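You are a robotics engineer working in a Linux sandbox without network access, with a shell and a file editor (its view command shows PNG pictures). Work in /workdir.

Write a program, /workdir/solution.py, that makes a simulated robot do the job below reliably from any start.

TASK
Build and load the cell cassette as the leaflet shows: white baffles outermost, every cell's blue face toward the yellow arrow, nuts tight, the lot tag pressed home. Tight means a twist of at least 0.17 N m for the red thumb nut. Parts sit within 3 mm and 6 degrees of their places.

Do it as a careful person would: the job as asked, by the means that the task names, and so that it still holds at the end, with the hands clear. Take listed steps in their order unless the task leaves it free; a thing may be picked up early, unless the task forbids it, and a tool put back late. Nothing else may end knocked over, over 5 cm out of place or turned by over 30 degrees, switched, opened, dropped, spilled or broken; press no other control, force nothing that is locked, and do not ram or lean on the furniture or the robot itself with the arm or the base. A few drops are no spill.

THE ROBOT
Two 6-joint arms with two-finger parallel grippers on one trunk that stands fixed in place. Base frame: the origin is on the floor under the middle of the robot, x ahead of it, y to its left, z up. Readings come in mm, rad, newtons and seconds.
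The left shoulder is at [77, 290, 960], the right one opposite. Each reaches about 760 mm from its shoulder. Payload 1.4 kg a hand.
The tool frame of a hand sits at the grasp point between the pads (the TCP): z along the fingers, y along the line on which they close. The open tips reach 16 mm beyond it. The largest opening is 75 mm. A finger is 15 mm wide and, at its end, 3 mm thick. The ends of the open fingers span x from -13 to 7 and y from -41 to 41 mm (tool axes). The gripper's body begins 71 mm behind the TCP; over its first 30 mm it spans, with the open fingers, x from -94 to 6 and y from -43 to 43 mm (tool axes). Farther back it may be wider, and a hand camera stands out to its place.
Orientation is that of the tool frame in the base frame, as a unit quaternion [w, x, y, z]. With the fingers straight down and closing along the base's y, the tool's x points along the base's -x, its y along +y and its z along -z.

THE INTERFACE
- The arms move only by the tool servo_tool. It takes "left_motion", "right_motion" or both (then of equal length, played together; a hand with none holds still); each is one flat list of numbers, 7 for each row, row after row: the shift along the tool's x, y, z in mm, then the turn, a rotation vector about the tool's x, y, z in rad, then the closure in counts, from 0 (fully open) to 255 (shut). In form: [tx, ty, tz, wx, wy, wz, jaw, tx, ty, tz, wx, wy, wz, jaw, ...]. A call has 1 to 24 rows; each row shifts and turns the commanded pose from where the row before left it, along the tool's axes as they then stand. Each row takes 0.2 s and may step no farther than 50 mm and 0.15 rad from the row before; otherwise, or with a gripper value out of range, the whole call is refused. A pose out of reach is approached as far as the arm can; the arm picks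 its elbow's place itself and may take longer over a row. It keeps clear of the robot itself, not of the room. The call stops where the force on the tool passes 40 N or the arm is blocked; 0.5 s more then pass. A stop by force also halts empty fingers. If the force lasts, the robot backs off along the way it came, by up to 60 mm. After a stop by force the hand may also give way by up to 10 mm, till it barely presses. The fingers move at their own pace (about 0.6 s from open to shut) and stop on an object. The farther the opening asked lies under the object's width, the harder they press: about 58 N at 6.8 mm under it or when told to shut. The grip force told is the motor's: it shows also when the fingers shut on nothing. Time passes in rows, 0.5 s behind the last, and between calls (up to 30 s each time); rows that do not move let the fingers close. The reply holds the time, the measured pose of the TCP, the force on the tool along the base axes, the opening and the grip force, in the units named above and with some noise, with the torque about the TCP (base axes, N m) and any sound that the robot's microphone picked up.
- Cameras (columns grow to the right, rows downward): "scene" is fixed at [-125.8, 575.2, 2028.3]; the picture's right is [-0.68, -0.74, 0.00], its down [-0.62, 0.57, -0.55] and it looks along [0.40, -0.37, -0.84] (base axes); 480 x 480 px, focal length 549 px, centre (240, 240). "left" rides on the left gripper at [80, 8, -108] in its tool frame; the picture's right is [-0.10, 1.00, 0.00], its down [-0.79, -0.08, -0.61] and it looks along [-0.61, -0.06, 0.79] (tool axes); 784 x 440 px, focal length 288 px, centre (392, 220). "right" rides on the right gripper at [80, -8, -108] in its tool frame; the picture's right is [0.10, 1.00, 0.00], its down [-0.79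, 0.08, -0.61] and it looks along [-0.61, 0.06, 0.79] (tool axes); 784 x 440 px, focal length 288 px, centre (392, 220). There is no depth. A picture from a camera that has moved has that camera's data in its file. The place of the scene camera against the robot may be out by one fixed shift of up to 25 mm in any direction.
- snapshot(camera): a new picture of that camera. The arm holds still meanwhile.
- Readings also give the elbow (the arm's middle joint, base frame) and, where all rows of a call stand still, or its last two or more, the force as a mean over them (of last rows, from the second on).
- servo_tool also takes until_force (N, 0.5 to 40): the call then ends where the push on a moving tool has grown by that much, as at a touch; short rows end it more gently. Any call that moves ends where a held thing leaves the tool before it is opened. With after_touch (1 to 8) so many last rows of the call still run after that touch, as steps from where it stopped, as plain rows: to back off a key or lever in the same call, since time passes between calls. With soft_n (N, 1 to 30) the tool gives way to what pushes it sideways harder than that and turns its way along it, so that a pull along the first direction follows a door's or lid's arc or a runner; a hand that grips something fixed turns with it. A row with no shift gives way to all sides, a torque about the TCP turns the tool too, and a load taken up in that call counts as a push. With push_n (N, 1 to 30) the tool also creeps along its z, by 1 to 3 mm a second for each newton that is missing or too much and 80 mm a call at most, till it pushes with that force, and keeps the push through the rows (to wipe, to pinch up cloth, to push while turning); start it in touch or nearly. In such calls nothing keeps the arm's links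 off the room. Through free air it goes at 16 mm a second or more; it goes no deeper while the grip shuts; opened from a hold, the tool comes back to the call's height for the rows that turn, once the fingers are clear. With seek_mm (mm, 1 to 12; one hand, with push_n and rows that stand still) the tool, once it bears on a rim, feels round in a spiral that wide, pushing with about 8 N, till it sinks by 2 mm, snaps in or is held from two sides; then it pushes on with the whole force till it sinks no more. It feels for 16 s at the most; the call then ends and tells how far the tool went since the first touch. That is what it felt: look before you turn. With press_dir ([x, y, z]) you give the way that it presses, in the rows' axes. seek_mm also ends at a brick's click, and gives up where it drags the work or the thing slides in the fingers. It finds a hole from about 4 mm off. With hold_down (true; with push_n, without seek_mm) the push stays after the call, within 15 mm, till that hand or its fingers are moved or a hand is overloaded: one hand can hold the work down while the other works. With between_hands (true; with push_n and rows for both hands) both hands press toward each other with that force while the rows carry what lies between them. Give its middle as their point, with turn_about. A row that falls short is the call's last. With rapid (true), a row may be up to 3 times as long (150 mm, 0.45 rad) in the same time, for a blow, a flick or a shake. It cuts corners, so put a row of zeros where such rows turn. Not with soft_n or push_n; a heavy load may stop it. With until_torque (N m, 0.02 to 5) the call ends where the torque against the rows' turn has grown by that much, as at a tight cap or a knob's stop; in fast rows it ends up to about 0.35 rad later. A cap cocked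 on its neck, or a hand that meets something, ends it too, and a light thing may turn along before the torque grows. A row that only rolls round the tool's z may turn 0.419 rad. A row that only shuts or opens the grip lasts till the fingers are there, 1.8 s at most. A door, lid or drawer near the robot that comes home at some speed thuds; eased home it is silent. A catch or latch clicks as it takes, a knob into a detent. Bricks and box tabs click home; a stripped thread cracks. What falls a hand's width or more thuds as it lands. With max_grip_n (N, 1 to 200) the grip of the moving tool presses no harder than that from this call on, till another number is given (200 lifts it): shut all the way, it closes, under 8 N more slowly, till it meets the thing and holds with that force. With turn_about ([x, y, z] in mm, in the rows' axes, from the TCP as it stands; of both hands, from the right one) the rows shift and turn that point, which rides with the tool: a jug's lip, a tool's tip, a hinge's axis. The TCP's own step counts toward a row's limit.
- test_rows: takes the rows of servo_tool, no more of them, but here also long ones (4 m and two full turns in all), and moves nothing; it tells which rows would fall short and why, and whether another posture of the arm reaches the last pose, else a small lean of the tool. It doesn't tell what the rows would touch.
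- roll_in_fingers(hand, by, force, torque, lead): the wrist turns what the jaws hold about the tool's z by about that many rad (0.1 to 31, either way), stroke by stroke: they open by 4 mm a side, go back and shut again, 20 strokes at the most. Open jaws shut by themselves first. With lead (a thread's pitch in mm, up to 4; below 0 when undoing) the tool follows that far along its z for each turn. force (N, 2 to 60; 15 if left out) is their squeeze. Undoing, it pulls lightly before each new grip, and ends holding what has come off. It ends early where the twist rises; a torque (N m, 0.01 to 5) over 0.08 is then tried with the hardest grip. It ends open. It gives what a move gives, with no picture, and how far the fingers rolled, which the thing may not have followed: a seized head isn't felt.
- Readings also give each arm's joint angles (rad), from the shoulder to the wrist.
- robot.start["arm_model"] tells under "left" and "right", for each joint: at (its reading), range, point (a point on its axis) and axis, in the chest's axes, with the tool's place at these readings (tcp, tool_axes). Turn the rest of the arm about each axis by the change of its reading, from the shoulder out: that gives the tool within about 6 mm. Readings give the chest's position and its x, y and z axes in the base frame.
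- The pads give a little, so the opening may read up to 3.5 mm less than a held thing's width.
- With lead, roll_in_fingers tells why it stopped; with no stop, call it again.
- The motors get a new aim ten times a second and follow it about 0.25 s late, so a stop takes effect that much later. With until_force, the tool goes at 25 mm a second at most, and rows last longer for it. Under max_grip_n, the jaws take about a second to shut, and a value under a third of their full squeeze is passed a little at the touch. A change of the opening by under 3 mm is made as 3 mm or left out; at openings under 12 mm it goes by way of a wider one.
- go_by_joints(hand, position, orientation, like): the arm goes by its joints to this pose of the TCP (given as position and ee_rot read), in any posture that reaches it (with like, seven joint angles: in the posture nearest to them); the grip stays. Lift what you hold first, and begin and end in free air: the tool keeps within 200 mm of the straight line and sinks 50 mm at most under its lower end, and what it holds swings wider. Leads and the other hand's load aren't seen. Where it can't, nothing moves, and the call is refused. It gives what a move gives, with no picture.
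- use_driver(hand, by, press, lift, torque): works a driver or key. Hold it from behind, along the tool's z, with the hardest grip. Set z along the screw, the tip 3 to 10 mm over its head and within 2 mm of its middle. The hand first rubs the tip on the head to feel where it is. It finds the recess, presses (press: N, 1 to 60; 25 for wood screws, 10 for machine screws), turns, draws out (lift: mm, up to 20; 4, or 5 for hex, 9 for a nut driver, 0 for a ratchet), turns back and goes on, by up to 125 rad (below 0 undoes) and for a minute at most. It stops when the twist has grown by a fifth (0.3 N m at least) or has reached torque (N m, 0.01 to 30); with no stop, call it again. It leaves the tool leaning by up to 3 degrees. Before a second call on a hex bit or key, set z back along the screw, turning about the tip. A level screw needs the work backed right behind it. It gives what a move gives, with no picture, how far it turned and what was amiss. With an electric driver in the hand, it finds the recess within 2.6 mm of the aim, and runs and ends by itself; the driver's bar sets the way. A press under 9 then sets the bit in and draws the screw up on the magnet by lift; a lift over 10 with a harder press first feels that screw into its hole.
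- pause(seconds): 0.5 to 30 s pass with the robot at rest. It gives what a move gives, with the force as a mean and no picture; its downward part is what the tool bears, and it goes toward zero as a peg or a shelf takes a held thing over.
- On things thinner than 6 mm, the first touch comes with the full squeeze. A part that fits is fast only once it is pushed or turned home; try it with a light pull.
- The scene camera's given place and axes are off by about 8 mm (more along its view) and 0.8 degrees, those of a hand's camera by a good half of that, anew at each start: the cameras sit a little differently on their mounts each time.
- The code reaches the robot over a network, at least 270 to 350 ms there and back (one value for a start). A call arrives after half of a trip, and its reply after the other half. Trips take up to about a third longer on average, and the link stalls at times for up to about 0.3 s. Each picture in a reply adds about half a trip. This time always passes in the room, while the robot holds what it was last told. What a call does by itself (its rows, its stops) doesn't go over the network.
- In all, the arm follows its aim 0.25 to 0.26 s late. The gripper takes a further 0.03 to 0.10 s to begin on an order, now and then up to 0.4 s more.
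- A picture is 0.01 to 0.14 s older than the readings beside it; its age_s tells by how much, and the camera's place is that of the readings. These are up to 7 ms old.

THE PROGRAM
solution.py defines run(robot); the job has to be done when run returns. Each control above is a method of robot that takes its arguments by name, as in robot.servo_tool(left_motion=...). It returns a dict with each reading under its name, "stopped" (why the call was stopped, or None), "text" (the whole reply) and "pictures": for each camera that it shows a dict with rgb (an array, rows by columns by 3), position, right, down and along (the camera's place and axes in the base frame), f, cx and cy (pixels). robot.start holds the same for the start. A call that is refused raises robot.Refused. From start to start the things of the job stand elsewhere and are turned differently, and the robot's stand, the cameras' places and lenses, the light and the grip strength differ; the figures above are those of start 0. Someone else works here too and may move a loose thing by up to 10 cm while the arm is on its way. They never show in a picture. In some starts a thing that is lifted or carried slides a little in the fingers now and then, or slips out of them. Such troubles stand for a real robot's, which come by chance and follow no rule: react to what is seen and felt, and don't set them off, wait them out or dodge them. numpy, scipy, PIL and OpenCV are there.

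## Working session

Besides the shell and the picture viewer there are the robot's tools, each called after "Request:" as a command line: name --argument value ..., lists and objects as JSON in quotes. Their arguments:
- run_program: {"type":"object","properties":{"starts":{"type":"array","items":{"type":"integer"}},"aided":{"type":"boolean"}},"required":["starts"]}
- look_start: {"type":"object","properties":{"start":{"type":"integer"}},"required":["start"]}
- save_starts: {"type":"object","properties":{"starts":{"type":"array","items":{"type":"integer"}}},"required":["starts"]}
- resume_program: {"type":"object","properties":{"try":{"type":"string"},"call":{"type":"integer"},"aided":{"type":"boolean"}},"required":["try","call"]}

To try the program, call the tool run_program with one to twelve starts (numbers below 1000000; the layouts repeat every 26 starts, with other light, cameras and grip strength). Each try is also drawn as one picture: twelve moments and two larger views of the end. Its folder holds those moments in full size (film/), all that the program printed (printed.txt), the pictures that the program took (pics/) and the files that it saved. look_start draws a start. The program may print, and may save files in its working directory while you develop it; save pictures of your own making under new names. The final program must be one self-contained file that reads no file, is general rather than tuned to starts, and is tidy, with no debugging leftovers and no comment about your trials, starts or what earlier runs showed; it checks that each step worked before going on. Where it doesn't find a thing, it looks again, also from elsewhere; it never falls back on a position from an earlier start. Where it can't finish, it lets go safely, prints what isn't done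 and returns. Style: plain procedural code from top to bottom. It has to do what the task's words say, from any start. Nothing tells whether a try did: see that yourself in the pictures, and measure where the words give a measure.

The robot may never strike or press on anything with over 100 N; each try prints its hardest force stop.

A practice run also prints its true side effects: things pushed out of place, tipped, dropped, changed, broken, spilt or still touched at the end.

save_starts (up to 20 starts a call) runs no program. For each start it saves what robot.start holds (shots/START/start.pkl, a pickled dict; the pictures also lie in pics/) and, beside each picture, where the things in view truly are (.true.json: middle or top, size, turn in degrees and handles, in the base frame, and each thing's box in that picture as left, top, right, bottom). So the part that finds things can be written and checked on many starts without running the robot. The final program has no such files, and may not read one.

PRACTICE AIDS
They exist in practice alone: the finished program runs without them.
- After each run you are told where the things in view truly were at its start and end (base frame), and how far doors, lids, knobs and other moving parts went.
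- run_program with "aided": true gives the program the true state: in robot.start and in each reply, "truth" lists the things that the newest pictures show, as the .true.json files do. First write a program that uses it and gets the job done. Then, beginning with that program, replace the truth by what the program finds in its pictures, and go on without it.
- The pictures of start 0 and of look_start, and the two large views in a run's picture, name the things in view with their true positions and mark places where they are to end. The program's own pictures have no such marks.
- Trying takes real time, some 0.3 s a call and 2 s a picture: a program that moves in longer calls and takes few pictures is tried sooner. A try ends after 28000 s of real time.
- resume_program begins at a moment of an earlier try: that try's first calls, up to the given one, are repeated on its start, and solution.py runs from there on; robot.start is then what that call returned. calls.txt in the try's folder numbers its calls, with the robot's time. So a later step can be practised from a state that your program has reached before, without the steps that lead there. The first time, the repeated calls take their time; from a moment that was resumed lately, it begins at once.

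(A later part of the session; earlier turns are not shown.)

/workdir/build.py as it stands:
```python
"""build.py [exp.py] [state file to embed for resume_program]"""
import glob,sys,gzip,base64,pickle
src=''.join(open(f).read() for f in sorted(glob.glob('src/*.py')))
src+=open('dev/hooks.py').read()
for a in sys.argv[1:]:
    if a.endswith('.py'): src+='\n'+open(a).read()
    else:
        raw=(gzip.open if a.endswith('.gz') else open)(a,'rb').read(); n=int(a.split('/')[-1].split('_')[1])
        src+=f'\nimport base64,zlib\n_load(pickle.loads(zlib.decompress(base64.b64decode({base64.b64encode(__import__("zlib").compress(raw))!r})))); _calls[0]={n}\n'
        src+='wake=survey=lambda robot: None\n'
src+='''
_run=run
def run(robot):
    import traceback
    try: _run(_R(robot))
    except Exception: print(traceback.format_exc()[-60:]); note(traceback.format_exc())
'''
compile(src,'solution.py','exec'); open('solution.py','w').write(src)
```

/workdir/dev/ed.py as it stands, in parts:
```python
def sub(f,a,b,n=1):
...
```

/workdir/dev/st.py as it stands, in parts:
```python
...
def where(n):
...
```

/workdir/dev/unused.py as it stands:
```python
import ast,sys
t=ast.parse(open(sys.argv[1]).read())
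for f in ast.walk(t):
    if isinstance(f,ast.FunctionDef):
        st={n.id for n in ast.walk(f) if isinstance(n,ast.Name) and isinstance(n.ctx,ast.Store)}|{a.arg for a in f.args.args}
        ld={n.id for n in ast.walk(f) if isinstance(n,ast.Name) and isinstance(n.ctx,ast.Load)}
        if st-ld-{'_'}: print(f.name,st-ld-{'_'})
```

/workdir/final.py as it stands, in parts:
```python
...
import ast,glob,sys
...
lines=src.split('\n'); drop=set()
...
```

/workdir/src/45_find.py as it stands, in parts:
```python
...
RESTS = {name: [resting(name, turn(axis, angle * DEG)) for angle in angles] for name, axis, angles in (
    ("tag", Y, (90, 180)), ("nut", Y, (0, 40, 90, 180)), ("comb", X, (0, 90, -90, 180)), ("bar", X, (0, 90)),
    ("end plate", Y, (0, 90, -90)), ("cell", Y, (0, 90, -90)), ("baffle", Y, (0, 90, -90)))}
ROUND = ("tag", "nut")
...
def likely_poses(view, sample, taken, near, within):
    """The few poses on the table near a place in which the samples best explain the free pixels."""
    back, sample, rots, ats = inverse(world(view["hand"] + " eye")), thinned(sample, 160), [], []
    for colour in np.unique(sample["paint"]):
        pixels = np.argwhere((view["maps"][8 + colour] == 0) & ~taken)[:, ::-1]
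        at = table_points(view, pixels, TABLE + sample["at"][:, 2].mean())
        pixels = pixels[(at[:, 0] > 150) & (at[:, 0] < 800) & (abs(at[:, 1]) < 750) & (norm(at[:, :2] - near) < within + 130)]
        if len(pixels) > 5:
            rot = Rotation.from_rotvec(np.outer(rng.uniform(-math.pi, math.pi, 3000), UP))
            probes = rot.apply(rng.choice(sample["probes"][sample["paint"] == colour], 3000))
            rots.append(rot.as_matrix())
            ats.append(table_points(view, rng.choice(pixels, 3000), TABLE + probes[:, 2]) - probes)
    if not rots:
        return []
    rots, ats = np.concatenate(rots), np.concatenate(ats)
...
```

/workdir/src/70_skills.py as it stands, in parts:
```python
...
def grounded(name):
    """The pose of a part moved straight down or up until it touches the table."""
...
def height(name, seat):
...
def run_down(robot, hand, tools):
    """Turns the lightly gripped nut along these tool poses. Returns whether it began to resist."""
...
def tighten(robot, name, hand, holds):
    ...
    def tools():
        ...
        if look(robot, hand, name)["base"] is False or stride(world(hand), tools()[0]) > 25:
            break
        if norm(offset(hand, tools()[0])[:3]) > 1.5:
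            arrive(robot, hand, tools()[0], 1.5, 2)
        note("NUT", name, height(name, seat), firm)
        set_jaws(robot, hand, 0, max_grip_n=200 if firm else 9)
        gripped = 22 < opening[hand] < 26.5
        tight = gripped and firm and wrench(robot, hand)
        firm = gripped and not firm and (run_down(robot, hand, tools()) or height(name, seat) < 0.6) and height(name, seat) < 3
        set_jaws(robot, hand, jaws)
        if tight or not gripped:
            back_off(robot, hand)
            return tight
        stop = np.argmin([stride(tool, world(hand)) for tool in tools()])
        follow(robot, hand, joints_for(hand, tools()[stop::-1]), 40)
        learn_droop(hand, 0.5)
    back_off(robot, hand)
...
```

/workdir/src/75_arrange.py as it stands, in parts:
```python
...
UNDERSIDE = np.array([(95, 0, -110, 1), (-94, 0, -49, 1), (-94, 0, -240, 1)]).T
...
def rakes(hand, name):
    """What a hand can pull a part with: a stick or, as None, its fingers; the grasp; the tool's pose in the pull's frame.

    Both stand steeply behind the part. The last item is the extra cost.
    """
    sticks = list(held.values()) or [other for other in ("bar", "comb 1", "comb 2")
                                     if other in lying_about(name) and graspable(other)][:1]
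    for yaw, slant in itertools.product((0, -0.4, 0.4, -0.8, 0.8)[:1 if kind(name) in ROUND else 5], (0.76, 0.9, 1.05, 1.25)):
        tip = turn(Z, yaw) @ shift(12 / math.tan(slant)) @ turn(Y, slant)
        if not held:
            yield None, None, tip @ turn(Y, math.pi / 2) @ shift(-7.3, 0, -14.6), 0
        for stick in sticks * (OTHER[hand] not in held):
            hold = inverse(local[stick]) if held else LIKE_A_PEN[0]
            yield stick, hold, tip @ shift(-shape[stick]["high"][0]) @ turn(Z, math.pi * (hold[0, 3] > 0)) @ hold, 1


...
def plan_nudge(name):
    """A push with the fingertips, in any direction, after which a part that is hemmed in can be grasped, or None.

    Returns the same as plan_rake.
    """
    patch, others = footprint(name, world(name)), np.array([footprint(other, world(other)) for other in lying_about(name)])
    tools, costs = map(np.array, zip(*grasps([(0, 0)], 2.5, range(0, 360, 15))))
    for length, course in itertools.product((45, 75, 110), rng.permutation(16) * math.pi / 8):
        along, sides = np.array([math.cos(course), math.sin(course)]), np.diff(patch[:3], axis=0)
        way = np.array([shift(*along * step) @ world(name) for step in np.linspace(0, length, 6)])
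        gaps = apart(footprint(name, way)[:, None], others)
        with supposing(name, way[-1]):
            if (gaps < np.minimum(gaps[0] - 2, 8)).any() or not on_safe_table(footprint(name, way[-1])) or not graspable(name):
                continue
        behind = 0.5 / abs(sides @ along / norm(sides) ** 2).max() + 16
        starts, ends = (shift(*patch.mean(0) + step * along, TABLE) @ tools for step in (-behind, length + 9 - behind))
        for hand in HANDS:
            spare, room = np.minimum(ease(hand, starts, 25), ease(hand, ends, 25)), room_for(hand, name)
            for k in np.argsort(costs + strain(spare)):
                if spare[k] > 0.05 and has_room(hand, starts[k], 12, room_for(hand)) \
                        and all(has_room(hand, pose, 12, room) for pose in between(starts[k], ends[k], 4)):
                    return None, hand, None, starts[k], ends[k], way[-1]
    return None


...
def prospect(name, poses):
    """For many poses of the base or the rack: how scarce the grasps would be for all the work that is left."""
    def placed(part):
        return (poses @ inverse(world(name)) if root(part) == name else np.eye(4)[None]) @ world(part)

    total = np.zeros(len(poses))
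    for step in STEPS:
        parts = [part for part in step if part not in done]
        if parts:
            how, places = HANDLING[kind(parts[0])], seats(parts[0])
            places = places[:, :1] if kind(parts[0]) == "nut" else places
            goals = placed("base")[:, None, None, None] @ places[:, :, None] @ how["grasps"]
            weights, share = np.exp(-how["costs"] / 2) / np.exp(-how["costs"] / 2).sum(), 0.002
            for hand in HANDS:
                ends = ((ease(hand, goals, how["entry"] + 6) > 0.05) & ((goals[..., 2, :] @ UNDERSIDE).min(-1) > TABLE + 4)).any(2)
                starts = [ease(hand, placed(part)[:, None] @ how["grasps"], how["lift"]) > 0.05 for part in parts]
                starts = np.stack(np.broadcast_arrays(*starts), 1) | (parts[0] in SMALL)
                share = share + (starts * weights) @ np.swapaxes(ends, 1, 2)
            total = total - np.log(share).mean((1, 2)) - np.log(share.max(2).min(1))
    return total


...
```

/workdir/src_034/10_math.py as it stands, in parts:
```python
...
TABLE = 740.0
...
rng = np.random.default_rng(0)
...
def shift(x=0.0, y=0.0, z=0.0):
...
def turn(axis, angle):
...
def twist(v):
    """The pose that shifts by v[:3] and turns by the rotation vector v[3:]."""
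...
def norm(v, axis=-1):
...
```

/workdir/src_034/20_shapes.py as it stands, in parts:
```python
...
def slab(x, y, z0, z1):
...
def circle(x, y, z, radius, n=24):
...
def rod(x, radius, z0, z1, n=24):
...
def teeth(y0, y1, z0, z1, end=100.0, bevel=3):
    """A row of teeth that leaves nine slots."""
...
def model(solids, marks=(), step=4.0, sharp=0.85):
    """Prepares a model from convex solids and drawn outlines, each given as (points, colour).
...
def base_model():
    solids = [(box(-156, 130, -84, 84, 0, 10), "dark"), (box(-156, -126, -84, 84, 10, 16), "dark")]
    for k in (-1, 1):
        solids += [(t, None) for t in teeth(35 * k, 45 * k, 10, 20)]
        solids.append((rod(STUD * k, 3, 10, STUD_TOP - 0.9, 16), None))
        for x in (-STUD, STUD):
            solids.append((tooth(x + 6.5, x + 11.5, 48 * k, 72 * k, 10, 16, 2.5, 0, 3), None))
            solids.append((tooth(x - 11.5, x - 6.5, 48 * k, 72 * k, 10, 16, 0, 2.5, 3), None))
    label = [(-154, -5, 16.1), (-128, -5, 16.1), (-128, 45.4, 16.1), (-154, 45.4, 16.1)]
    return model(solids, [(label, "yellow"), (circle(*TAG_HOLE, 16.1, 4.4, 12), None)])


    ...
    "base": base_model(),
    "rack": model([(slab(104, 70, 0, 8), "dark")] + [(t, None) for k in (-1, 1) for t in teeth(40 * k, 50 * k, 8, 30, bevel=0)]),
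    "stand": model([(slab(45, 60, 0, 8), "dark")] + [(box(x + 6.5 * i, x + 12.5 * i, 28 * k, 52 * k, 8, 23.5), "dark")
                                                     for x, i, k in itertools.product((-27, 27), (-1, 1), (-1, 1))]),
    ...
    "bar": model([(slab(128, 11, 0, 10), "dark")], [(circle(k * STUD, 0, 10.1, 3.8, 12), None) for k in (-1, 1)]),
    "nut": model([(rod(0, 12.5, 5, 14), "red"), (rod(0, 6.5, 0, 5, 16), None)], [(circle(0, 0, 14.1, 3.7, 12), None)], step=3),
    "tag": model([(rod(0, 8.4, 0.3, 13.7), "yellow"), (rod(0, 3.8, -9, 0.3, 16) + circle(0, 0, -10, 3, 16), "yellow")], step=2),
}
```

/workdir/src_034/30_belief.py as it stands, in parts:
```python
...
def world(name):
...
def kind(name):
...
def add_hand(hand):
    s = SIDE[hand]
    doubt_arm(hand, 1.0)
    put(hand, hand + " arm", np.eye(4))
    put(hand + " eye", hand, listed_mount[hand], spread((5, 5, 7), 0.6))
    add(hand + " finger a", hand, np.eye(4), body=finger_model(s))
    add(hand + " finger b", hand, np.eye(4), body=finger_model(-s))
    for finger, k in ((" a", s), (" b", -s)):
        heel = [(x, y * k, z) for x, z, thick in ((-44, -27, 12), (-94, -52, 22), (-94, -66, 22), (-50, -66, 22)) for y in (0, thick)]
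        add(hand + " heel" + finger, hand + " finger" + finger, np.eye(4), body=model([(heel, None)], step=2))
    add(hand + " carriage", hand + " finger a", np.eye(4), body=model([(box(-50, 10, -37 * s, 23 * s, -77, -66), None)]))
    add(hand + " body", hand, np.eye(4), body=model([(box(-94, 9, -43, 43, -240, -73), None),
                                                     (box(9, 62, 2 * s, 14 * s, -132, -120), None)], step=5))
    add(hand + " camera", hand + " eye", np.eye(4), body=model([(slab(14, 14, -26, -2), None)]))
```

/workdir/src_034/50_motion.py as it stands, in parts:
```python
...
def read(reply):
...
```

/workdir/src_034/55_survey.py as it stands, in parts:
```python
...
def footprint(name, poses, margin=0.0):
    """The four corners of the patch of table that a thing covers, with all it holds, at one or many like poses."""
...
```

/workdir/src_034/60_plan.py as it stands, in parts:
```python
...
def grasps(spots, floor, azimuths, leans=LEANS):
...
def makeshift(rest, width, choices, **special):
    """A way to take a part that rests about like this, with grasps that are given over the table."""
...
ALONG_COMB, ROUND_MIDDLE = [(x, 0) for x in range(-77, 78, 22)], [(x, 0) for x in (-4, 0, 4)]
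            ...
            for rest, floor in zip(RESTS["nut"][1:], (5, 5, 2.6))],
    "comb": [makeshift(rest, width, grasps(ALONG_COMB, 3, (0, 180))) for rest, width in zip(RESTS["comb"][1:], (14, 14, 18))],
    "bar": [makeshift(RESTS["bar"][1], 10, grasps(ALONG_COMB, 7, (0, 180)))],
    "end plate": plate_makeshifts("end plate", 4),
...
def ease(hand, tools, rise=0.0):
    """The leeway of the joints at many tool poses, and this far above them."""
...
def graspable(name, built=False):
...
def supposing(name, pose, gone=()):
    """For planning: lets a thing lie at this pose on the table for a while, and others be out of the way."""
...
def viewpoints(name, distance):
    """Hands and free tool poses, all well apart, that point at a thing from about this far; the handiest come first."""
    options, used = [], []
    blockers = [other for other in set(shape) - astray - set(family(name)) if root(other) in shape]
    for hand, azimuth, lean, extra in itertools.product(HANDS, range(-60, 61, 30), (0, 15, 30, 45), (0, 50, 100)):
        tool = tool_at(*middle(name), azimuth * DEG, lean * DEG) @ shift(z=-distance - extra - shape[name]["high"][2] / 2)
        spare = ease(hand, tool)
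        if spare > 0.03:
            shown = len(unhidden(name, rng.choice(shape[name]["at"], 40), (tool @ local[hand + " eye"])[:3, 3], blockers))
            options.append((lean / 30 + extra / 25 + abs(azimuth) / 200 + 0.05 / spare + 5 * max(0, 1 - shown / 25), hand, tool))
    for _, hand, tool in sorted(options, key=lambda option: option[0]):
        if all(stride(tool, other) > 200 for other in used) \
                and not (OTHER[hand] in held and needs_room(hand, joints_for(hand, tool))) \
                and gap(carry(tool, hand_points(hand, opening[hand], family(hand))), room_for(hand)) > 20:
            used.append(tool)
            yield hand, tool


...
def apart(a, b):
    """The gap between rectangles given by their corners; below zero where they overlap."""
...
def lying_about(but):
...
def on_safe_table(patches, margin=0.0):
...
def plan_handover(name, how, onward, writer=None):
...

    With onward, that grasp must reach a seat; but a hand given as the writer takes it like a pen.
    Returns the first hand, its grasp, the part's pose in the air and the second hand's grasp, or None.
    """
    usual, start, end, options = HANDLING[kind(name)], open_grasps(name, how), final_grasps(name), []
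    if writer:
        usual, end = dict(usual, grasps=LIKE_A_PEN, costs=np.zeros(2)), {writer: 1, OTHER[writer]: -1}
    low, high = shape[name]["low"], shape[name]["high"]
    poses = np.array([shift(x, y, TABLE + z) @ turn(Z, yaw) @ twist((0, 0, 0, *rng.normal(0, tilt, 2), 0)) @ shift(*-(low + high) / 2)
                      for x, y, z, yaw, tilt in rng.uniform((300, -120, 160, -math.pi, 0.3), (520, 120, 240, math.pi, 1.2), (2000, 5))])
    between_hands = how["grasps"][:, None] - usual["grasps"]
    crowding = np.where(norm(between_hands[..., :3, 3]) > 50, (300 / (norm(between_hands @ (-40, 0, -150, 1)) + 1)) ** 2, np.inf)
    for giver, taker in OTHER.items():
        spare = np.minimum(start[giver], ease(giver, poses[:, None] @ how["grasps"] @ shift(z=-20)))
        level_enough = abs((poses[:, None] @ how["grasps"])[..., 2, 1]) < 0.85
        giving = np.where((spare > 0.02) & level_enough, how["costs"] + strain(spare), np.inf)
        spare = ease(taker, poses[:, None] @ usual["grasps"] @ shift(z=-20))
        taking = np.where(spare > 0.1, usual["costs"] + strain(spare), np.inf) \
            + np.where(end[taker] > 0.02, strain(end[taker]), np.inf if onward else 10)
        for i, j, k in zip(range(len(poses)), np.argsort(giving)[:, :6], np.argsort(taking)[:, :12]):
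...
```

```bash
cd /workdir; pkill -f mvsim; cat > /tmp/e.py <<'EOF'
exec(open('/workdir/dev/ed.py').read())
sub('20','''model([(slab(104, 70, 0, 8), "dark")] + [(t, None) for k in (-1, 1) for t in teeth(40 * k, 50 * k, 8, 30, bevel=0)]),''',
'''model([(slab(104, 70, 0, 8), "dark")]
                  + [(t, None) for k in (-1, 1) for t in teeth(40 * k, 50 * k, 8, 30, bevel=0)]),''')
sub('20','''(rod(0, 6.5, 0, 5, 16), None)], [(circle(0, 0, 14.1, 3.7, 12), None)], step=3),''','''(rod(0, 6.5, 0, 5, 16), None)],
                 [(circle(0, 0, 14.1, 3.7, 12), None)], step=3),''')
sub('20','''"yellow"), (rod(0, 3.8, -9, 0.3, 16) + circle(0, 0, -10, 3, 16), "yellow")], step=2),''','''"yellow"),
                  (rod(0, 3.8, -9, 0.3, 16) + circle(0, 0, -10, 3, 16), "yellow")], step=2),''')
sub('30','''(-94, -66, 22), (-50, -66, 22)) for y in (0, thick)]''','''(-94, -66, 22), (-50, -66, 22))
                for y in (0, thick)]''')
sub('45','''        pixels = pixels[(at[:, 0] > 150) & (at[:, 0] < 800) & (abs(at[:, 1]) < 750) & (norm(at[:, :2] - near) < within + 130)]''',
'''        pixels = pixels[(abs(at[:, :2] - (475, 0)) < (325, 750)).all(1) & (norm(at[:, :2] - near) < within + 130)]''')
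sub('60','''    "comb": [makeshift(rest, width, grasps(ALONG_COMB, 3, (0, 180))) for rest, width in zip(RESTS["comb"][1:], (14, 14, 18))],''',
'''    "comb": [makeshift(rest, width, grasps(ALONG_COMB, 3, (0, 180)))
             for rest, width in zip(RESTS["comb"][1:], (14, 14, 18))],''')
sub('60','''            options.append((lean / 30 + extra / 25 + abs(azimuth) / 200 + 0.05 / spare + 5 * max(0, 1 - shown / 25), hand, tool))''',
'''            cost = lean / 30 + extra / 25 + abs(azimuth) / 200 + 0.05 / spare + 5 * max(0, 1 - shown / 25)
            options.append((cost, hand, tool))''')
sub('60','''    poses = np.array([shift(x, y, TABLE + z) @ turn(Z, yaw) @ twist((0, 0, 0, *rng.normal(0, tilt, 2), 0)) @ shift(*-(low + high) / 2)
                      for x, y, z, yaw, tilt in rng.uniform((300, -120, 160, -math.pi, 0.3), (520, 120, 240, math.pi, 1.2), (2000, 5))])
    between_hands = how["grasps"][:, None] - usual["grasps"]
    crowding = np.where(norm(between_hands[..., :3, 3]) > 50, (300 / (norm(between_hands @ (-40, 0, -150, 1)) + 1)) ** 2, np.inf)''',
'''    draws = rng.uniform((300, -120, 160, -math.pi, 0.3), (520, 120, 240, math.pi, 1.2), (2000, 5))
    poses = np.array([shift(x, y, TABLE + z) @ turn(Z, yaw) @ twist((0, 0, 0, *rng.normal(0, tilt, 2), 0))
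                      for x, y, z, yaw, tilt in draws]) @ shift(*-(low + high) / 2)
    spacing = how["grasps"][:, None] - usual["grasps"]
    crowding = np.where(norm(spacing[..., :3, 3]) > 50, (300 / (norm(spacing @ (-40, 0, -150, 1)) + 1)) ** 2, np.inf)''')
sub('70','''        firm = gripped and not firm and (run_down(robot, hand, tools()) or height(name, seat) < 0.6) and height(name, seat) < 3''',
'''        firm = gripped and not firm and (run_down(robot, hand, tools()) or height(name, seat) < 0.6) \\
            and height(name, seat) < 3''')
sub('75','''    for yaw, slant in itertools.product((0, -0.4, 0.4, -0.8, 0.8)[:1 if kind(name) in ROUND else 5], (0.76, 0.9, 1.05, 1.25)):''',
'''    yaws = [0] if kind(name) in ROUND else [0, -0.4, 0.4, -0.8, 0.8]
    for yaw, slant in itertools.product(yaws, (0.76, 0.9, 1.05, 1.25)):''')
sub('75','''    patch, others = footprint(name, world(name)), np.array([footprint(other, world(other)) for other in lying_about(name)])
''','''    if (world(name) - grounded(name))[2, 3] > 4:
        return None
    patch, *others = (footprint(thing, world(thing)) for thing in [name] + lying_about(name))
''')
sub('75','''        gaps = apart(footprint(name, way)[:, None], others)
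        with supposing(name, way[-1]):
            if (gaps < np.minimum(gaps[0] - 2, 8)).any() or not on_safe_table(footprint(name, way[-1])) or not graspable(name):
                continue''','''        patches = footprint(name, way)
        gaps = apart(patches[:, None], np.array(others))
        with supposing(name, way[-1]):
            if (gaps < np.minimum(gaps[0] - 2, 8)).any() or not on_safe_table(patches[-1]) or not graspable(name):
                continue''')
sub('75','''                ends = ((ease(hand, goals, how["entry"] + 6) > 0.05) & ((goals[..., 2, :] @ UNDERSIDE).min(-1) > TABLE + 4)).any(2)
''','''                off_table = (goals[..., 2, :] @ UNDERSIDE).min(-1) > TABLE + 4
                ends = ((ease(hand, goals, how["entry"] + 6) > 0.05) & off_table).any(2)
''')
EOF
python /tmp/e.py; awk 'length>124{print FILENAME": "FNR": "length}' src/*.py; cat src/45_find.py src/47_fallen.py src/55_survey.py
```

```text
src/50_motion.py: 239: 163


# ---------------------------------------------------------------- finding things on the table

def resting(name, rotation):
    """The pose in which a kind of part lies over the origin of a level top, turned like this."""
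    points = carry(rotation, np.concatenate(MODELS[name]["solids"]))
    return shift(*-(points.min(0) + points.max(0))[:2] / 2, -points[:, 2].min()) @ rotation


RESTS = {name: [resting(name, turn(axis, angle * DEG)) for angle in angles] for name, axis, angles in (
    ("tag", Y, (90, 180)), ("nut", Y, (0, 40, 90, 180)), ("comb", X, (0, 90, -90, 180)), ("bar", X, (0, 90)),
    ("end plate", Y, (0, 90, -90)), ("cell", Y, (0, 90, -90)), ("baffle", Y, (0, 90, -90)))}
ROUND = ("tag", "nut")
PLATES = [f"cell {k}" for k in range(1, 8)] + ["baffle 1", "baffle 2"]
CONTENTS = {"rack": {name: shift(PITCH * (k - 4), 0, 8) for k, name in enumerate(PLATES)},
            "stand": {"end plate 1": shift(-27, 0, 8), "end plate 2": shift(27, 0, 8)}}
THINGS = ["base", "rack", "stand", "comb 1", "comb 2", "bar", "nut 1", "nut 2", "tag", "block"]
IN_SLOT = spread((0.3, 1.5, 0.2), (0.1, 0.7, 0.3))
IN_GRIP = spread((1.0, 0.15, 1.0), (0.4, 1.0, 0.4))
SLIP = spread((1.5, 0.25, 1.5), (0.7, 2.3, 0.7))
astray, fallen = set(), set()


def rating(result):
    """The agreement of edges and colours over several things, and the length of their edges in pixels."""
    edges, colours, length = np.array(list(result.values())).T
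    return (0.6 * edges + 0.4 * colours) @ length / (length.sum() + 1e-6), length.sum()


def unsettle(view, name, doubt):
    """Allows for a thing having moved in the ways that are open to it, and the camera until it is anchored."""
    if parent[name] is None:
        loosen_on_table(name, 3 * doubt, 1.5 * doubt)
        loosen(name, spread(2, 2) * doubt * (name in fallen))
        loosen(view["hand"], spread(2, 0.4) * min(doubt, 3) * (not view["anchored"]))
    elif parent[name] in HANDS:
        loosen(name, SLIP * doubt, world(parent[name]))
    else:
        loosen(name, spread(1.2, 1.0) * doubt)


def count_teeth(view, name):
    """A comb's edges fit almost as well one tooth off, so the colours round its ends decide, unless it is seen end on."""
    camera, others = world(view["hand"] + " eye"), set(shape) - {name}
    eye, wrong = carry(inverse(world(name)), camera[:3, 3]), {}
    if abs(eye[0]) > 0.85 * norm(eye):
        return
    spots = np.array([(x, -4, 7) for x in range(-147, 148, 2)], float)
    spots = spots[unhidden(name, spots, camera[:3, 3], others)]
    uv = project(view, carry(inverse(camera) @ world(name), spots)).round().astype(int)
    spots, (u, v) = spots[in_picture(view, uv)], uv[in_picture(view, uv)].T
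    teal, bare = (view["maps"][8 + COLOURS.index(colour), v, u] == 0 for colour in ("teal", "table"))
    teal &= ~taken_pixels(view, set(shape) - {other for other in others if kind(other) == "comb"})[v, u]
    for step in (0, -PITCH, PITCH):
        covered = behind(shape[name], spots - (step, 0, 0), eye - (step, 0, 0), 0.0)
        wrong[step] = (covered & bare).sum() + (teal & ~covered).sum() + 4 * bool(step)
    note("  tooth", name, list(wrong.values()))
    local[name] = local[name] @ shift(min(wrong, key=wrong.get))


def half_turns(name):
    """The turns about its middle that leave a part's outer box where it is."""
    centre = shift(*(shape[name]["low"] + shape[name]["high"]) / 2)
    return [centre @ turn(axis, math.pi) @ inverse(centre) for axis in (X, Y, Z)]


def confirm(view, name):
    """Fits a thing with what it holds, looking farther off while the fit is poor, and keeps a good result.

    A fallen part may also lie the other way round. Each later fit must be clearly better. Returns
    whether the thing is there, or None if too little of it shows.
    """
    start, needed, best = remember(), 0.0, None
    flips = half_turns(name) if name in fallen and parent[name] is None else []
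    for doubt, flip in [(0, None), (1, None)] + [(1, flip) for flip in flips] + [(4, None)]:
        if flip is not None:
            relabel(name, flip)
            right_way_up(name)
        unsettle(view, name, doubt)
        quality, length = rating(fit(view, with_contents(name)))
        note("  fit", name, doubt, flip is not None, quality, length) if length else 0
        weight = length if parent[name] not in HANDS else 50 if kind(name) == "nut" else 120
        enough = 0.6 if length > 1500 and not doubt else 0.68 + 0.02 * doubt
        if quality > enough and length > 25 and weight * (quality - 0.5) > needed and not is_double(name, middle(name)):
            needed, best = weight * (quality - 0.47) + 6, remember()
        restore(start)
        if length <= 25 and not doubt:
            return None
        if best and quality > 0.85:
            break
    if best:
        restore(best)
        view["anchored"] |= parent[name] is None and length > 200
        if kind(name) == "comb" and parent[name] != "base":
            count_teeth(view, name)
    return bool(best)


def taken_pixels(view, but):
    """The part of the picture that known things and the hands take up."""
    mask = np.zeros(view["image"].shape[:2], np.uint8)
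    for name in set(shape) - set(but):
        for solid in shape[name]["solids"]:
            points = carry(inverse(world(view["hand"] + " eye")) @ world(name), solid)
            if points[:, 2].min() > 5:
                cv2.fillConvexPoly(mask, cv2.convexHull(project(view, points).round().astype(np.int32)), 1)
    return cv2.dilate(mask, np.ones((3, 3))) > 0


def table_points(view, uv, height, camera=None):
    """Where the rays through these pixels meet the level planes at these heights."""
    camera = world(view["hand"] + " eye") if camera is None else camera
    rays = np.c_[(uv - view["centre"]) / view["f"], np.ones(len(uv))] @ camera[:3, :3].T
    return camera[:3, 3] + rays * ((height - camera[2, 3]) / np.minimum(rays[:, 2], -1e-3))[:, None]


def likely_poses(view, sample, taken, near, within):
    """The few poses on the table near a place in which the samples best explain the free pixels."""
    back, sample, rots, ats = inverse(world(view["hand"] + " eye")), thinned(sample, 160), [], []
    for colour in np.unique(sample["paint"]):
        pixels = np.argwhere((view["maps"][8 + colour] == 0) & ~taken)[:, ::-1]
        at = table_points(view, pixels, TABLE + sample["at"][:, 2].mean())
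        pixels = pixels[(abs(at[:, :2] - (475, 0)) < (325, 750)).all(1) & (norm(at[:, :2] - near) < within + 130)]
        if len(pixels) > 5:
            rot = Rotation.from_rotvec(np.outer(rng.uniform(-math.pi, math.pi, 3000), UP))
            probes = rot.apply(rng.choice(sample["probes"][sample["paint"] == colour], 3000))
            rots.append(rot.as_matrix())
            ats.append(table_points(view, rng.choice(pixels, 3000), TABLE + probes[:, 2]) - probes)
    if not rots:
        return []
    rots, ats = np.concatenate(rots), np.concatenate(ats)
    radius = norm(sample["at"][:, :2]).max()
    size = max(0.06 * radius, 2.5)
    for count in (40, 24, 12, 8, 5):
        score, best = closeness(view, sample, back[:3, :3] @ rots, carry(back, ats), max(1.5, 0.6 * size), taken), []
        while len(best) < count and score.max() > 0:
            best.append(k := score.argmax())
            score[norm(ats - ats[k]) + 0.7 * radius * norm(rots - rots[k], (1, 2)) < 6 + 0.08 * radius] = 0
        poses = [frame(rots[k], ats[k]) for k in best]
        steps = rng.normal(size=(len(best), 60, 6)) * size * (1, 1, 0, 0, 0, 1 / radius)
        steps[:, 0] = 0
        rots = Rotation.from_rotvec(steps[..., 3:].reshape(-1, 3)).as_matrix() @ np.repeat(rots[best], 60, 0)
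        ats = (ats[best, None] + steps[..., :3]).reshape(-1, 3)
        size *= 0.65
    return poses + [pose @ turn(Z, math.pi) for pose in poses[:2]]


def before_leaflet(points, margin=12):
    """Which points are neither at the leaflet nor behind it."""
    free = np.ones(points.shape[:-1], bool)
    for back, _, low, high in state["leaflet"]:
        ahead, aside, _ = np.moveaxis(carry(back, points), -1, 0)
        free &= (ahead < -margin) | (aside < low[1] - 60) | (aside > high[1] + 60)
    return free


def stands_free(view, name):
    """The share of bare table among the pixels just round a thing that neither other things nor the leaflet take."""
    outline = taken_pixels(view, set(shape) - set(family(name))).astype(np.uint8)
    ring = (cv2.dilate(outline, np.ones((9, 9))) > cv2.dilate(outline, np.ones((5, 5)))) & ~taken_pixels(view, ())
    ring[ring] = before_leaflet(table_points(view, np.argwhere(ring)[:, ::-1], TABLE))
    return (view["maps"][8 + COLOURS.index("table")][ring] < 1.2).mean() if ring.any() else 0.0


def right_way_up(name):
    """Of the poses in which a part looks the same, takes the one that its grasps are made for."""
    up = world(name)[2]
    if kind(name) in ROUND:
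        relabel(name, turn(Z, math.atan2(-up[1], -up[0])))
    elif kind(name) in ("cell", "baffle", "bar") and up[2] < 0:
        relabel(name, shift(z=shape[name]["high"][2]) @ turn(X, math.pi))


def find(view, name, within=np.inf):
    """Searches the picture for a thing that stands on the table, with what it holds, this far from where it was."""
    known, memory, holder, eye = name in shape, remember(), parent.get(name), view["hand"] + " eye"
    if not known:
        add(name, None, np.eye(4))
        for part, pose in CONTENTS.get(name, {}).items():
            add(part, name, pose, IN_SLOT)
    names, before, facing = with_contents(name), world(name)[:2, 3], world(name)[:3, 0] * known
    parent[name] = None
    fresh, best, arms, taken = remember(), (0.0, None), arm_jacobians(), taken_pixels(view, names)
    for rest in RESTS["tag"] if name == "tag" else [np.eye(4)]:
        restore(fresh)
        local[name] = rest
        sample = gathered(np.eye(4), {n: exposed(n, (0, 0, 1e6), names) for n in names})
        sample["paint"][sample["paint"] == COLOURS.index("grey")] = COLOURS.index("white")
        for pose in likely_poses(view, sample, taken, before, within):
            if norm(before - pose[:2, 3]) > within:
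                continue
            restore(fresh)
            put(name, None, pose @ rest)
            tie(name, eye, arms)
            loosen_on_table(name, 4, 500 / norm(shape[name]["high"] - shape[name]["low"]))
            quality, length = rating(fit(view, names))
            share = length * norm(world(eye)[:3, 3] - middle(name)) / view["f"] / norm(sample["along"]).sum()
            free = stands_free(view, name)
            note("find", name, middle(name), quality, share, free)
            score = quality + 0.3 * free + 0.2 * min(share, 1) + 0.01 * world(name)[:3, 0] @ facing
            if quality > 0.8 and share > 0.45 and free > (0.35 if known and quality > 0.88 else 0.65) and score > best[0]:
                best = score, remember()
    if best[1]:
        restore(best[1])
        right_way_up(name)
    elif known:
        parent[name] = holder
        restore(memory)
    else:
        restore(fresh)
        for n in names:
            del shape[n]
    return bool(best[1])


def with_contents(name):
    return [name] + [n for n in family(name) if n != name]


def take_in(view):
    """Sets the camera by the known things in its picture, the clearest first. Returns what was confirmed."""
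    roots = [name for name in shape if parent[name] is None and name not in astray]
    eye = world(view["hand"] + " eye")[:3, 3]
    roots.sort(key=lambda name: -len(visible(view, name)["at"]) / norm(world(name)[:3, 3] - eye))
    return {name: confirm(view, name) for name in roots}


def white_feet(view):
    """Where something white that is no part seems to stand on the table, as the leaflet does."""
    white = (view["maps"][8 + COLOURS.index("white")] == 0) & ~taken_pixels(view, ())
    white = cv2.morphologyEx(white.astype(np.uint8), cv2.MORPH_OPEN, np.ones((5, 5))) > 0
    feet = table_points(view, np.argwhere(white & (view["maps"][8 + COLOURS.index("table")] < 4))[:, ::-1], TABLE)
    return feet[(feet[:, 0] > 560) & (feet[:, 0] < 900) & (abs(feet[:, 1]) < 450), :2]


def count_blue(view):
    """For both faces of the plate in each slot of the rack: how many spots look blue, and how many show."""
    tally, camera = np.zeros((9, 2, 2)), world(view["hand"] + " eye")
    eye = carry(inverse(world("rack")), camera[:3, 3])
    for slot, (face, k) in itertools.product(range(9), enumerate((-1, 1))):
        spots = np.array(list(itertools.product([PITCH * (slot - 4) + 4.5 * k], range(-54, 55, 9), range(30, 67, 4))))
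        if (eye - spots[0])[0] * k > 0.2 * norm(eye - spots[0]):
            spots = spots[unhidden("rack", spots, camera[:3, 3], shape)]
            uv = project(view, carry(inverse(camera) @ world("rack"), spots)).round().astype(int)
            u, v = uv[in_picture(view, uv)].T
            tally[slot, face] = (view["maps"][8 + COLOURS.index("blue"), v, u] < 1.2).sum(), len(u)
    return tally


def sort_plates(tally):
    """The seven plates with a blue face are the cells. Returns whether the colours were clear."""
    blue = tally[..., 0] / (tally[..., 1] + 5)
    order = np.argsort(-blue.max(1))
    note("blue", blue.T.ravel())
    for name, slot in zip(PLATES, order):
        put(name, "rack", shift(PITCH * (slot - 4), 0, 8) @ turn(Z, math.pi * blue[slot].argmax()), IN_SLOT)
    return blue[order[6]].max() > 2 * blue[order[7]].max() + 0.1


# ---------------------------------------------------------------- finding a part that has fallen

def over_table(points, margin=12):
    """Which points are over the work area or near it."""
    return on_safe_table(points[..., None, :2], 130) & before_leaflet(points, margin)


def depth_map(view):
    """For every second pixel: how far ahead of the camera known things are; zero where the room beyond the table shows."""
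    pixels = np.mgrid[:view["image"].shape[1]:2, :view["image"].shape[0]:2].T
    rays = np.dstack([(pixels - view["centre"]) / view["f"], np.ones(pixels.shape[:2])])
    depth = np.full(pixels.shape[:2], np.inf)
    for name in set(shape) - astray:
        camera = inverse(world(name)) @ world(view["hand"] + " eye")
        for solid, planes in zip(shape[name]["solids"], shape[name]["planes"]):
            corners = (project(view, carry(inverse(camera), solid)) / 2).astype(int).clip(0)
            window = tuple(map(slice, corners.min(0)[::-1], corners.max(0)[::-1] + 1))
            rate = rays[window] @ (planes[:, :3] @ camera[:3, :3]).T
            t = -(planes @ camera[:, 3]) / rate
            near, far = np.where(rate < 0, t, 0).max(-1).clip(0), np.where(rate > 0, t, np.inf).min(-1)
            depth[window] = np.minimum(depth[window], np.where(near < far, near, np.inf))
    beyond = ~over_table(table_points(view, pixels.reshape(-1, 2), TABLE)).reshape(depth.shape)
    return np.where(beyond & np.isinf(depth), 0, depth)


def unexplained(view):
    """A record of a picture with the camera's pose, in which the edges that known things explain count for less."""
    back, known = inverse(world(view["hand"] + " eye")), np.zeros(view["maps"][:8].shape, np.uint8)
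    sample = gathered(inverse(back), {name: visible(view, name) for name in set(shape) - astray})
    lines = np.stack([project(view, sample["at"] + k * sample["along"]) for k in (-0.5, 0.5)], 1).round().astype(np.int32)
    for k, mask in enumerate(known):
        cv2.polylines(mask, list(lines[directions(sample["at"], sample["along"]) == k]), False, 1, 3)
    edges = view["maps"][:8] == 0
    edges &= ~(edges & (known > 0)).any(0)
    maps = view["maps"].astype(np.float16)
    maps[:8] = np.minimum([distances(mask) for mask in edges], maps[:8] + 1.2)
    return dict(view, back=back, maps=maps, depth=depth_map(view), free=distances(edges.any(0)) < 12)


def coloured_edges(name, count):
    """So many edge samples of a part, each with one coloured face beside it."""
    body = shape[name]
    i, j = rng.permutation(np.argwhere(body["paint"] >= 0))[:count].T
    return {"at": body["at"][i], "along": body["along"][i], "probes": body["probes"][i, j], "paint": body["paint"][i, j],
            "normal": body["normals"][i, j], "other": body["normals"][i, 1 - j] * body["smooth"][i, None]}


def look_of(sample, rots):
    """The colours of the samples at many rotations: pale faces look white from above and grey from the side."""
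    white, grey = COLOURS.index("white"), COLOURS.index("grey")
    return np.where(np.isin(sample["paint"], (white, grey)),
                    np.where(rots[:, 2] @ sample["normal"].T > 0.6, white, grey), sample["paint"])


def support(record, sample, rots, ats, blur):
    """For many poses of a part: the share of its samples that should show in a record, and the share that do."""
    paint, eye = look_of(sample, rots), np.einsum("kji,kj->ki", rots, inverse(record["back"])[:3, 3] - ats)
    facing, beyond = (eye @ sample[key].T - (sample[key] * sample["at"]).sum(1) for key in ("normal", "other"))
    rots, ats = (record["back"][:3, :3] @ rots).transpose(0, 2, 1), carry(record["back"], ats)[:, None]
    points, blur = sample["at"] @ rots + ats, np.maximum(1.3, blur * record["f"] / norm(ats))
    shown, met = (facing > 0.1 * norm(eye)[:, None]) & (beyond <= 0), 1.0
    for where, layer in ((points, directions(points, sample["along"] @ rots)), (sample["probes"] @ rots + ats, 8 + paint)):
        uv = project(record, where).round().astype(int)
        shown &= in_picture(record, uv)
        u, v = uv[..., 0] * shown, uv[..., 1] * shown
        shown &= where[..., 2] < record["depth"][v // 2, u // 2] + 1
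        met = met / (1 + (record["maps"][layer, v, u] / blur) ** 2)
    return shown.mean(1), (shown * met).mean(1)


def is_double(name, middles):
    """At which of these places the middle of a part would be inside a like one."""
    half, double = np.maximum((shape[name]["high"] - shape[name]["low"]) / 2, 10), np.zeros(middles.shape[:-1], bool)
    for other in set(shape) - astray - {name}:
        if (shape[other]["high"] == shape[name]["high"]).all():
            double |= (abs((middles - middle(other)) @ world(other)[:3, :3]) < half).all(-1)
    return double


def plausible(name, rots, ats, within):
    """Which of many poses of a part are over the table and this near its last place."""
    points = rng.choice(shape[name]["at"], 20) @ rots.swapaxes(1, 2) + ats[:, None]
    middles = ats + rots @ (shape[name]["low"] + shape[name]["high"]) / 2
    return over_table(points, 0).all(1) & (points[..., 2].min(1) > TABLE - 8) & ~is_double(name, middles) \
        & (norm(middles - middle(name)) < within)


def guesses(record, name, count):
    """Random poses of a part over the table in which it would show its colour beside an unexplained edge."""
    sample, rests = coloured_edges(name, 200), np.array(RESTS[kind(name)])[:, :3, :3]
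    rots = (Rotation.from_rotvec(np.outer(rng.uniform(-math.pi, math.pi, count), UP))
            * Rotation.from_rotvec(rng.normal(size=(count, 3)) * rng.uniform(-0.2, 0.7, (count, 1)).clip(0))
            ).as_matrix() @ rng.choice(rests, count)
    k = (rots[:, 2] @ sample["normal"].T + rng.uniform(size=(count, 200))).argmax(1)
    paint, probes = look_of(sample, rots)[np.arange(count), k], np.einsum("kij,kj->ki", rots, sample["probes"][k])
    heights = TABLE + rng.uniform(-40, 90, count).clip(0) - (rots[:, 2] @ sample["at"].T).min(1) + probes[:, 2]
    ats = np.full((count, 3), np.nan)
    for colour in np.unique(paint):
        pixels = np.argwhere((record["maps"][8 + colour] == 0) & record["free"])[:, ::-1]
        if len(pixels):
            spots = table_points(record, pixels, TABLE + 30, inverse(record["back"]))
            weights = 1 / (100 + norm(spots - middle(name))) ** 3
            pixels = rng.choice(pixels, (paint == colour).sum(), p=weights / weights.sum())
            ats[paint == colour] = table_points(record, pixels, heights[paint == colour], inverse(record["back"]))
    return rots, ats - probes


def locate(name, records):
    """Searches several pictures at once for a part in any pose. Returns whether two or more agree on it."""
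    rots, ats = map(np.concatenate, zip(*(guesses(record, name, 40000 // len(records)) for record in records)))
    centre = (shape[name]["low"] + shape[name]["high"]) / 2
    radius = norm(shape[name]["high"] - centre)
    size = 4 + 0.07 * radius
    for count in (150, 100, 60, 40, 24, 12, 6, 3, 1):
        usable = plausible(name, rots, ats, 900 if kind(name) in ROUND else 120 + 30 * len(records))
        if not usable.any():
            return False
        rots, ats, sample = rots[usable], ats[usable], coloured_edges(name, 100 if count > 50 else 300)
        shown, met = np.array([support(record, sample, rots, ats, 0.5 * size) for record in records]).swapaxes(0, 1)
        score, best = (met - 0.25 * shown).sum(0), []
        for _ in range(count):
            best.append(k := score.argmax())
            score[norm(ats - ats[k]) + 0.7 * radius * norm(rots - rots[k], (1, 2)) < 1.5 * size] = -np.inf
        steps = rng.normal(size=(count, 50, 6)) * size * rng.uniform(size=(count, 50, 1)) / np.repeat((1, radius), 3)
        steps[:, 0] = 0
        if count < 10:
            steps[:, 1:4] = np.dstack([np.zeros((count, 3, 3)), math.pi * rots[best].swapaxes(1, 2)])
        moved = Rotation.from_rotvec(steps[..., 3:].reshape(-1, 3)).as_matrix() @ np.repeat(rots[best], 50, 0)
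        rots, ats = moved, ((ats + rots @ centre)[best, None] + steps[..., :3]).reshape(-1, 3) - moved @ centre
        size *= 0.78
    shown, met = shown[:, k], met[:, k]
    note("LOCATE", name, ats[0] + rots[0] @ centre, rots[0][2], shown, met / (shown + 1e-6))
    if ((shown > 0.3 * shown.max()) & (met > 0.4 * shown)).sum() < 2 or met.sum() < 0.4 * shown.sum():
        return False
    put(name, None, frame(rots[0], ats[0]), spread(2, 2))
    right_way_up(name)
    return True


# ---------------------------------------------------------------- looking round

LOOKOUTS = [(270, 90, 980, -10, 5), (450, 180, 980, -5, 25), (300, 340, 990, 0, 5), (400, 480, 980, -10, 20)]


def picture(robot, hand):
    """A picture of a hand's camera, taken again if the arm was still moving, with the hand and its opening."""
    for _ in range(3):
        shot = robot.snapshot(camera=hand)["pictures"][hand]
        if stride(camera_pose(hand, shot) @ inverse(listed_mount[hand]), forward(hand, joints[hand])) < 3:
            break
        note("RETAKE", stride(camera_pose(hand, shot) @ inverse(listed_mount[hand]), forward(hand, joints[hand])))
        rest(robot, hand)
    return hand, shot, opening[hand]


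def near_lookout(hand, lookout, scatter):
    poses = [mirrored(hand, *lookout + d * scatter) for d in rng.uniform(-1, 1, (20, 5)) * (30, 70, 15, 25, 8)]
    return next((pose for pose in poses if leeway(joints_for(hand, pose)) > 0), mirrored(hand, *lookout))


def fit_fingers(view):
    """Finds a camera's mount from the open fingers in its picture: the best of several fits."""
    start, results = remember(), []
    for _ in range(4):
        restore(start)
        results.append((rating(fit(view, [view["hand"] + " finger a", view["hand"] + " finger b"]))[0], remember()))
    restore(max(results, key=lambda result: result[0])[1])
    note("fingers", view["hand"], [round(float(r[0]), 2) for r in results])


def wake(robot):
    """Sets up both arms and their cameras."""
    for hand in HANDS:
        tool, first = read_pose(robot.start, hand), robot.start["pictures"][hand]
        listed_shift[hand] = first["position"] - carry(tool, (80, 8 * SIDE[hand], -108))
        listed_mount[hand] = inverse(tool) @ camera_pose(hand, first)
        add_hand(hand)
    read(robot.start)
    for hand in HANDS:
        lose_aim(hand)
        closure[hand] = 0.0
        fit_fingers(make_view(hand, robot.start["pictures"][hand], opening[hand]))


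def find_missing(view):
    take_in(view)
    for name in THINGS:
        if name not in shape and (name == "base" or "base" in shape):
            find(view, name)


def place_leaflet(feet):
    """The leaflet as obstacles: it leans back from the longest straight row of its feet."""
    strips = [feet[abs(feet[:, 1] - y) < 10] for y in range(-440, 441, 20)]
    row = np.array([np.median(strip, 0) @ (1, 1j) for strip in strips if len(strip) > 12])
    rows = [row[abs(((row - a) * abs(b - a) / (b - a)).imag) < 5] for a, b in itertools.combinations(row, 2)]
    if not rows:
        return []
    a, *_, b = max(rows, key=len)
    return [obstacle(on_table(a.real, a.imag, np.angle(b - a) - math.pi / 2) @ turn(Y, 0.2),
                     np.array([[(-3, -20, 0), (120, abs(b - a) + 20, 400)]]))]


def review(shots):
    """Fits the pictures once more, now that the errors of the arms are roughly known."""
    recentre()
    feet, tally = [np.zeros((0, 2))], np.zeros((9, 2, 2))
    for shot in shots:
        view = make_view(*shot)
        if any(take_in(view).values()):
            feet.append(white_feet(view))
            tally += count_blue(view)
        trace(view, "review")
    read(state["reply"])
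    state["leaflet"] = place_leaflet(np.concatenate(feet))
    return sort_plates(tally)


def level(name, pose):
    """The level frame on the table under a thing, whose x runs along its longest side."""
    sides = pose[:2, :3] * (shape[name]["high"] - shape[name]["low"])
    return on_table(*pose[:2, 3], math.atan2(*sides[::-1, norm(sides, 0).argmax()]))


def footprint(name, poses, margin=0.0):
    """The four corners of the patch of table that a thing covers, with all it holds, at one or many like poses."""
    first = poses.reshape(-1, 4, 4)[0]
    rest = inverse(level(name, first)) @ first
    points = np.concatenate([carry(rest @ inverse(world(name)) @ world(part), np.concatenate(shape[part]["solids"]))
                             for part in family(name)])
    (x0, y0, _), (x1, y1, _) = points.min(0) - margin, points.max(0) + margin
    corners = np.array([(x0, y0, 0, 1), (x1, y0, 0, 1), (x1, y1, 0, 1), (x0, y1, 0, 1)])
    return np.swapaxes(poses @ inverse(rest) @ corners.T, -1, -2)[..., :2]


def survey(robot):
    """Looks over the table with both hands, and again from other places while something is missing.

    The patch that the things span, and a hand's width at its sides, is noted as safe table.
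    """
    shots = []
    for attempt, hand in itertools.product(range(4), HANDS):
        park(robot, OTHER[hand])
        set_jaws(robot, hand, 0)
        for lookout in LOOKOUTS:
            travel(robot, hand, near_lookout(hand, lookout, attempt > 0))
            shots.append(picture(robot, hand))
            find_missing(make_view(*shots[-1]))
            if len(shots) >= 2 * len(LOOKOUTS) and all(name in shape for name in THINGS) and review(shots):
                corners = np.concatenate([footprint(name, world(name)) for name in THINGS])
                state["table"], state["rack"] = (corners.min(0) - (0, 80), corners.max(0) + (0, 80)), world("rack")
                return
    raise RuntimeError("not found: " + (", ".join(name for name in THINGS if name not in shape) or "seven blue faces"))
```

```bash
cd /workdir; export OMP_NUM_THREADS=1 OPENBLAS_NUM_THREADS=1; rm -rf runs/03[0-3]_*/pics runs/03[0-3]_*/film; find runs -path 'runs/03[0-3]_*' \( -name 'ov_*.jpg' -o -name 'st_*.gz' \) -delete; du -sh runs; python build.py; python final.py /tmp/clean.py; python dev/unused.py /tmp/clean.py; cat ps.sh; time ./ps.sh 0 9 2>&1 | tail -8
```

```text
2.9G	runs
#!/bin/bash
# ps.sh layouts... : plansim on two cores
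export OMP_NUM_THREADS=1 OPENBLAS_NUM_THREADS=1
for s in "$@"; do ls -d runs/*_start$s | while read d; do ls $d/cp_*survey.pkl >/dev/null 2>&1 && basename $d; done | tail -1; done | xargs -P2 -n1 timeout 400 python dev/plansim.py 2>&1 | sed -E 's/ \([-0-9, ]+\)->\([-0-9, ]+\)( \||$)/,/g; s/ by (base|rack|end plate [12]) (left|right)//g; s/aside //g; s/DRAG //g; s/\([-0-9, ]+\)->/>/g' | cut -c1-${W:-420}
029_start0 OK 63 s: tag, rack >(478, -242, -5) [5] | rack >(520, -235, 1) [14]
015_start9 OK 73 s: tag, nut 1, comb 1, nut 2, rack >(466, -209, -22) [5] | rack >(522, -261, 16) [14]
real	1m15.769s
user	1m9.912s
sys	0m1.371s
```

```bash
cd /workdir; du -sh runs/* | sort -h | tail -5; du -sh runs/034_start105/*| sort -h | tail -4; cp -r src src_035
```

```text
218M	runs/034_start114
219M	runs/034_start107
219M	runs/034_start115
282M	runs/034_start113
322M	runs/034_start108
564K	runs/034_start105/cp_1025_nut2.pkl
1.2M	runs/034_start105/film.png
2.3M	runs/034_start105/film
105M	runs/034_start105/pics
```

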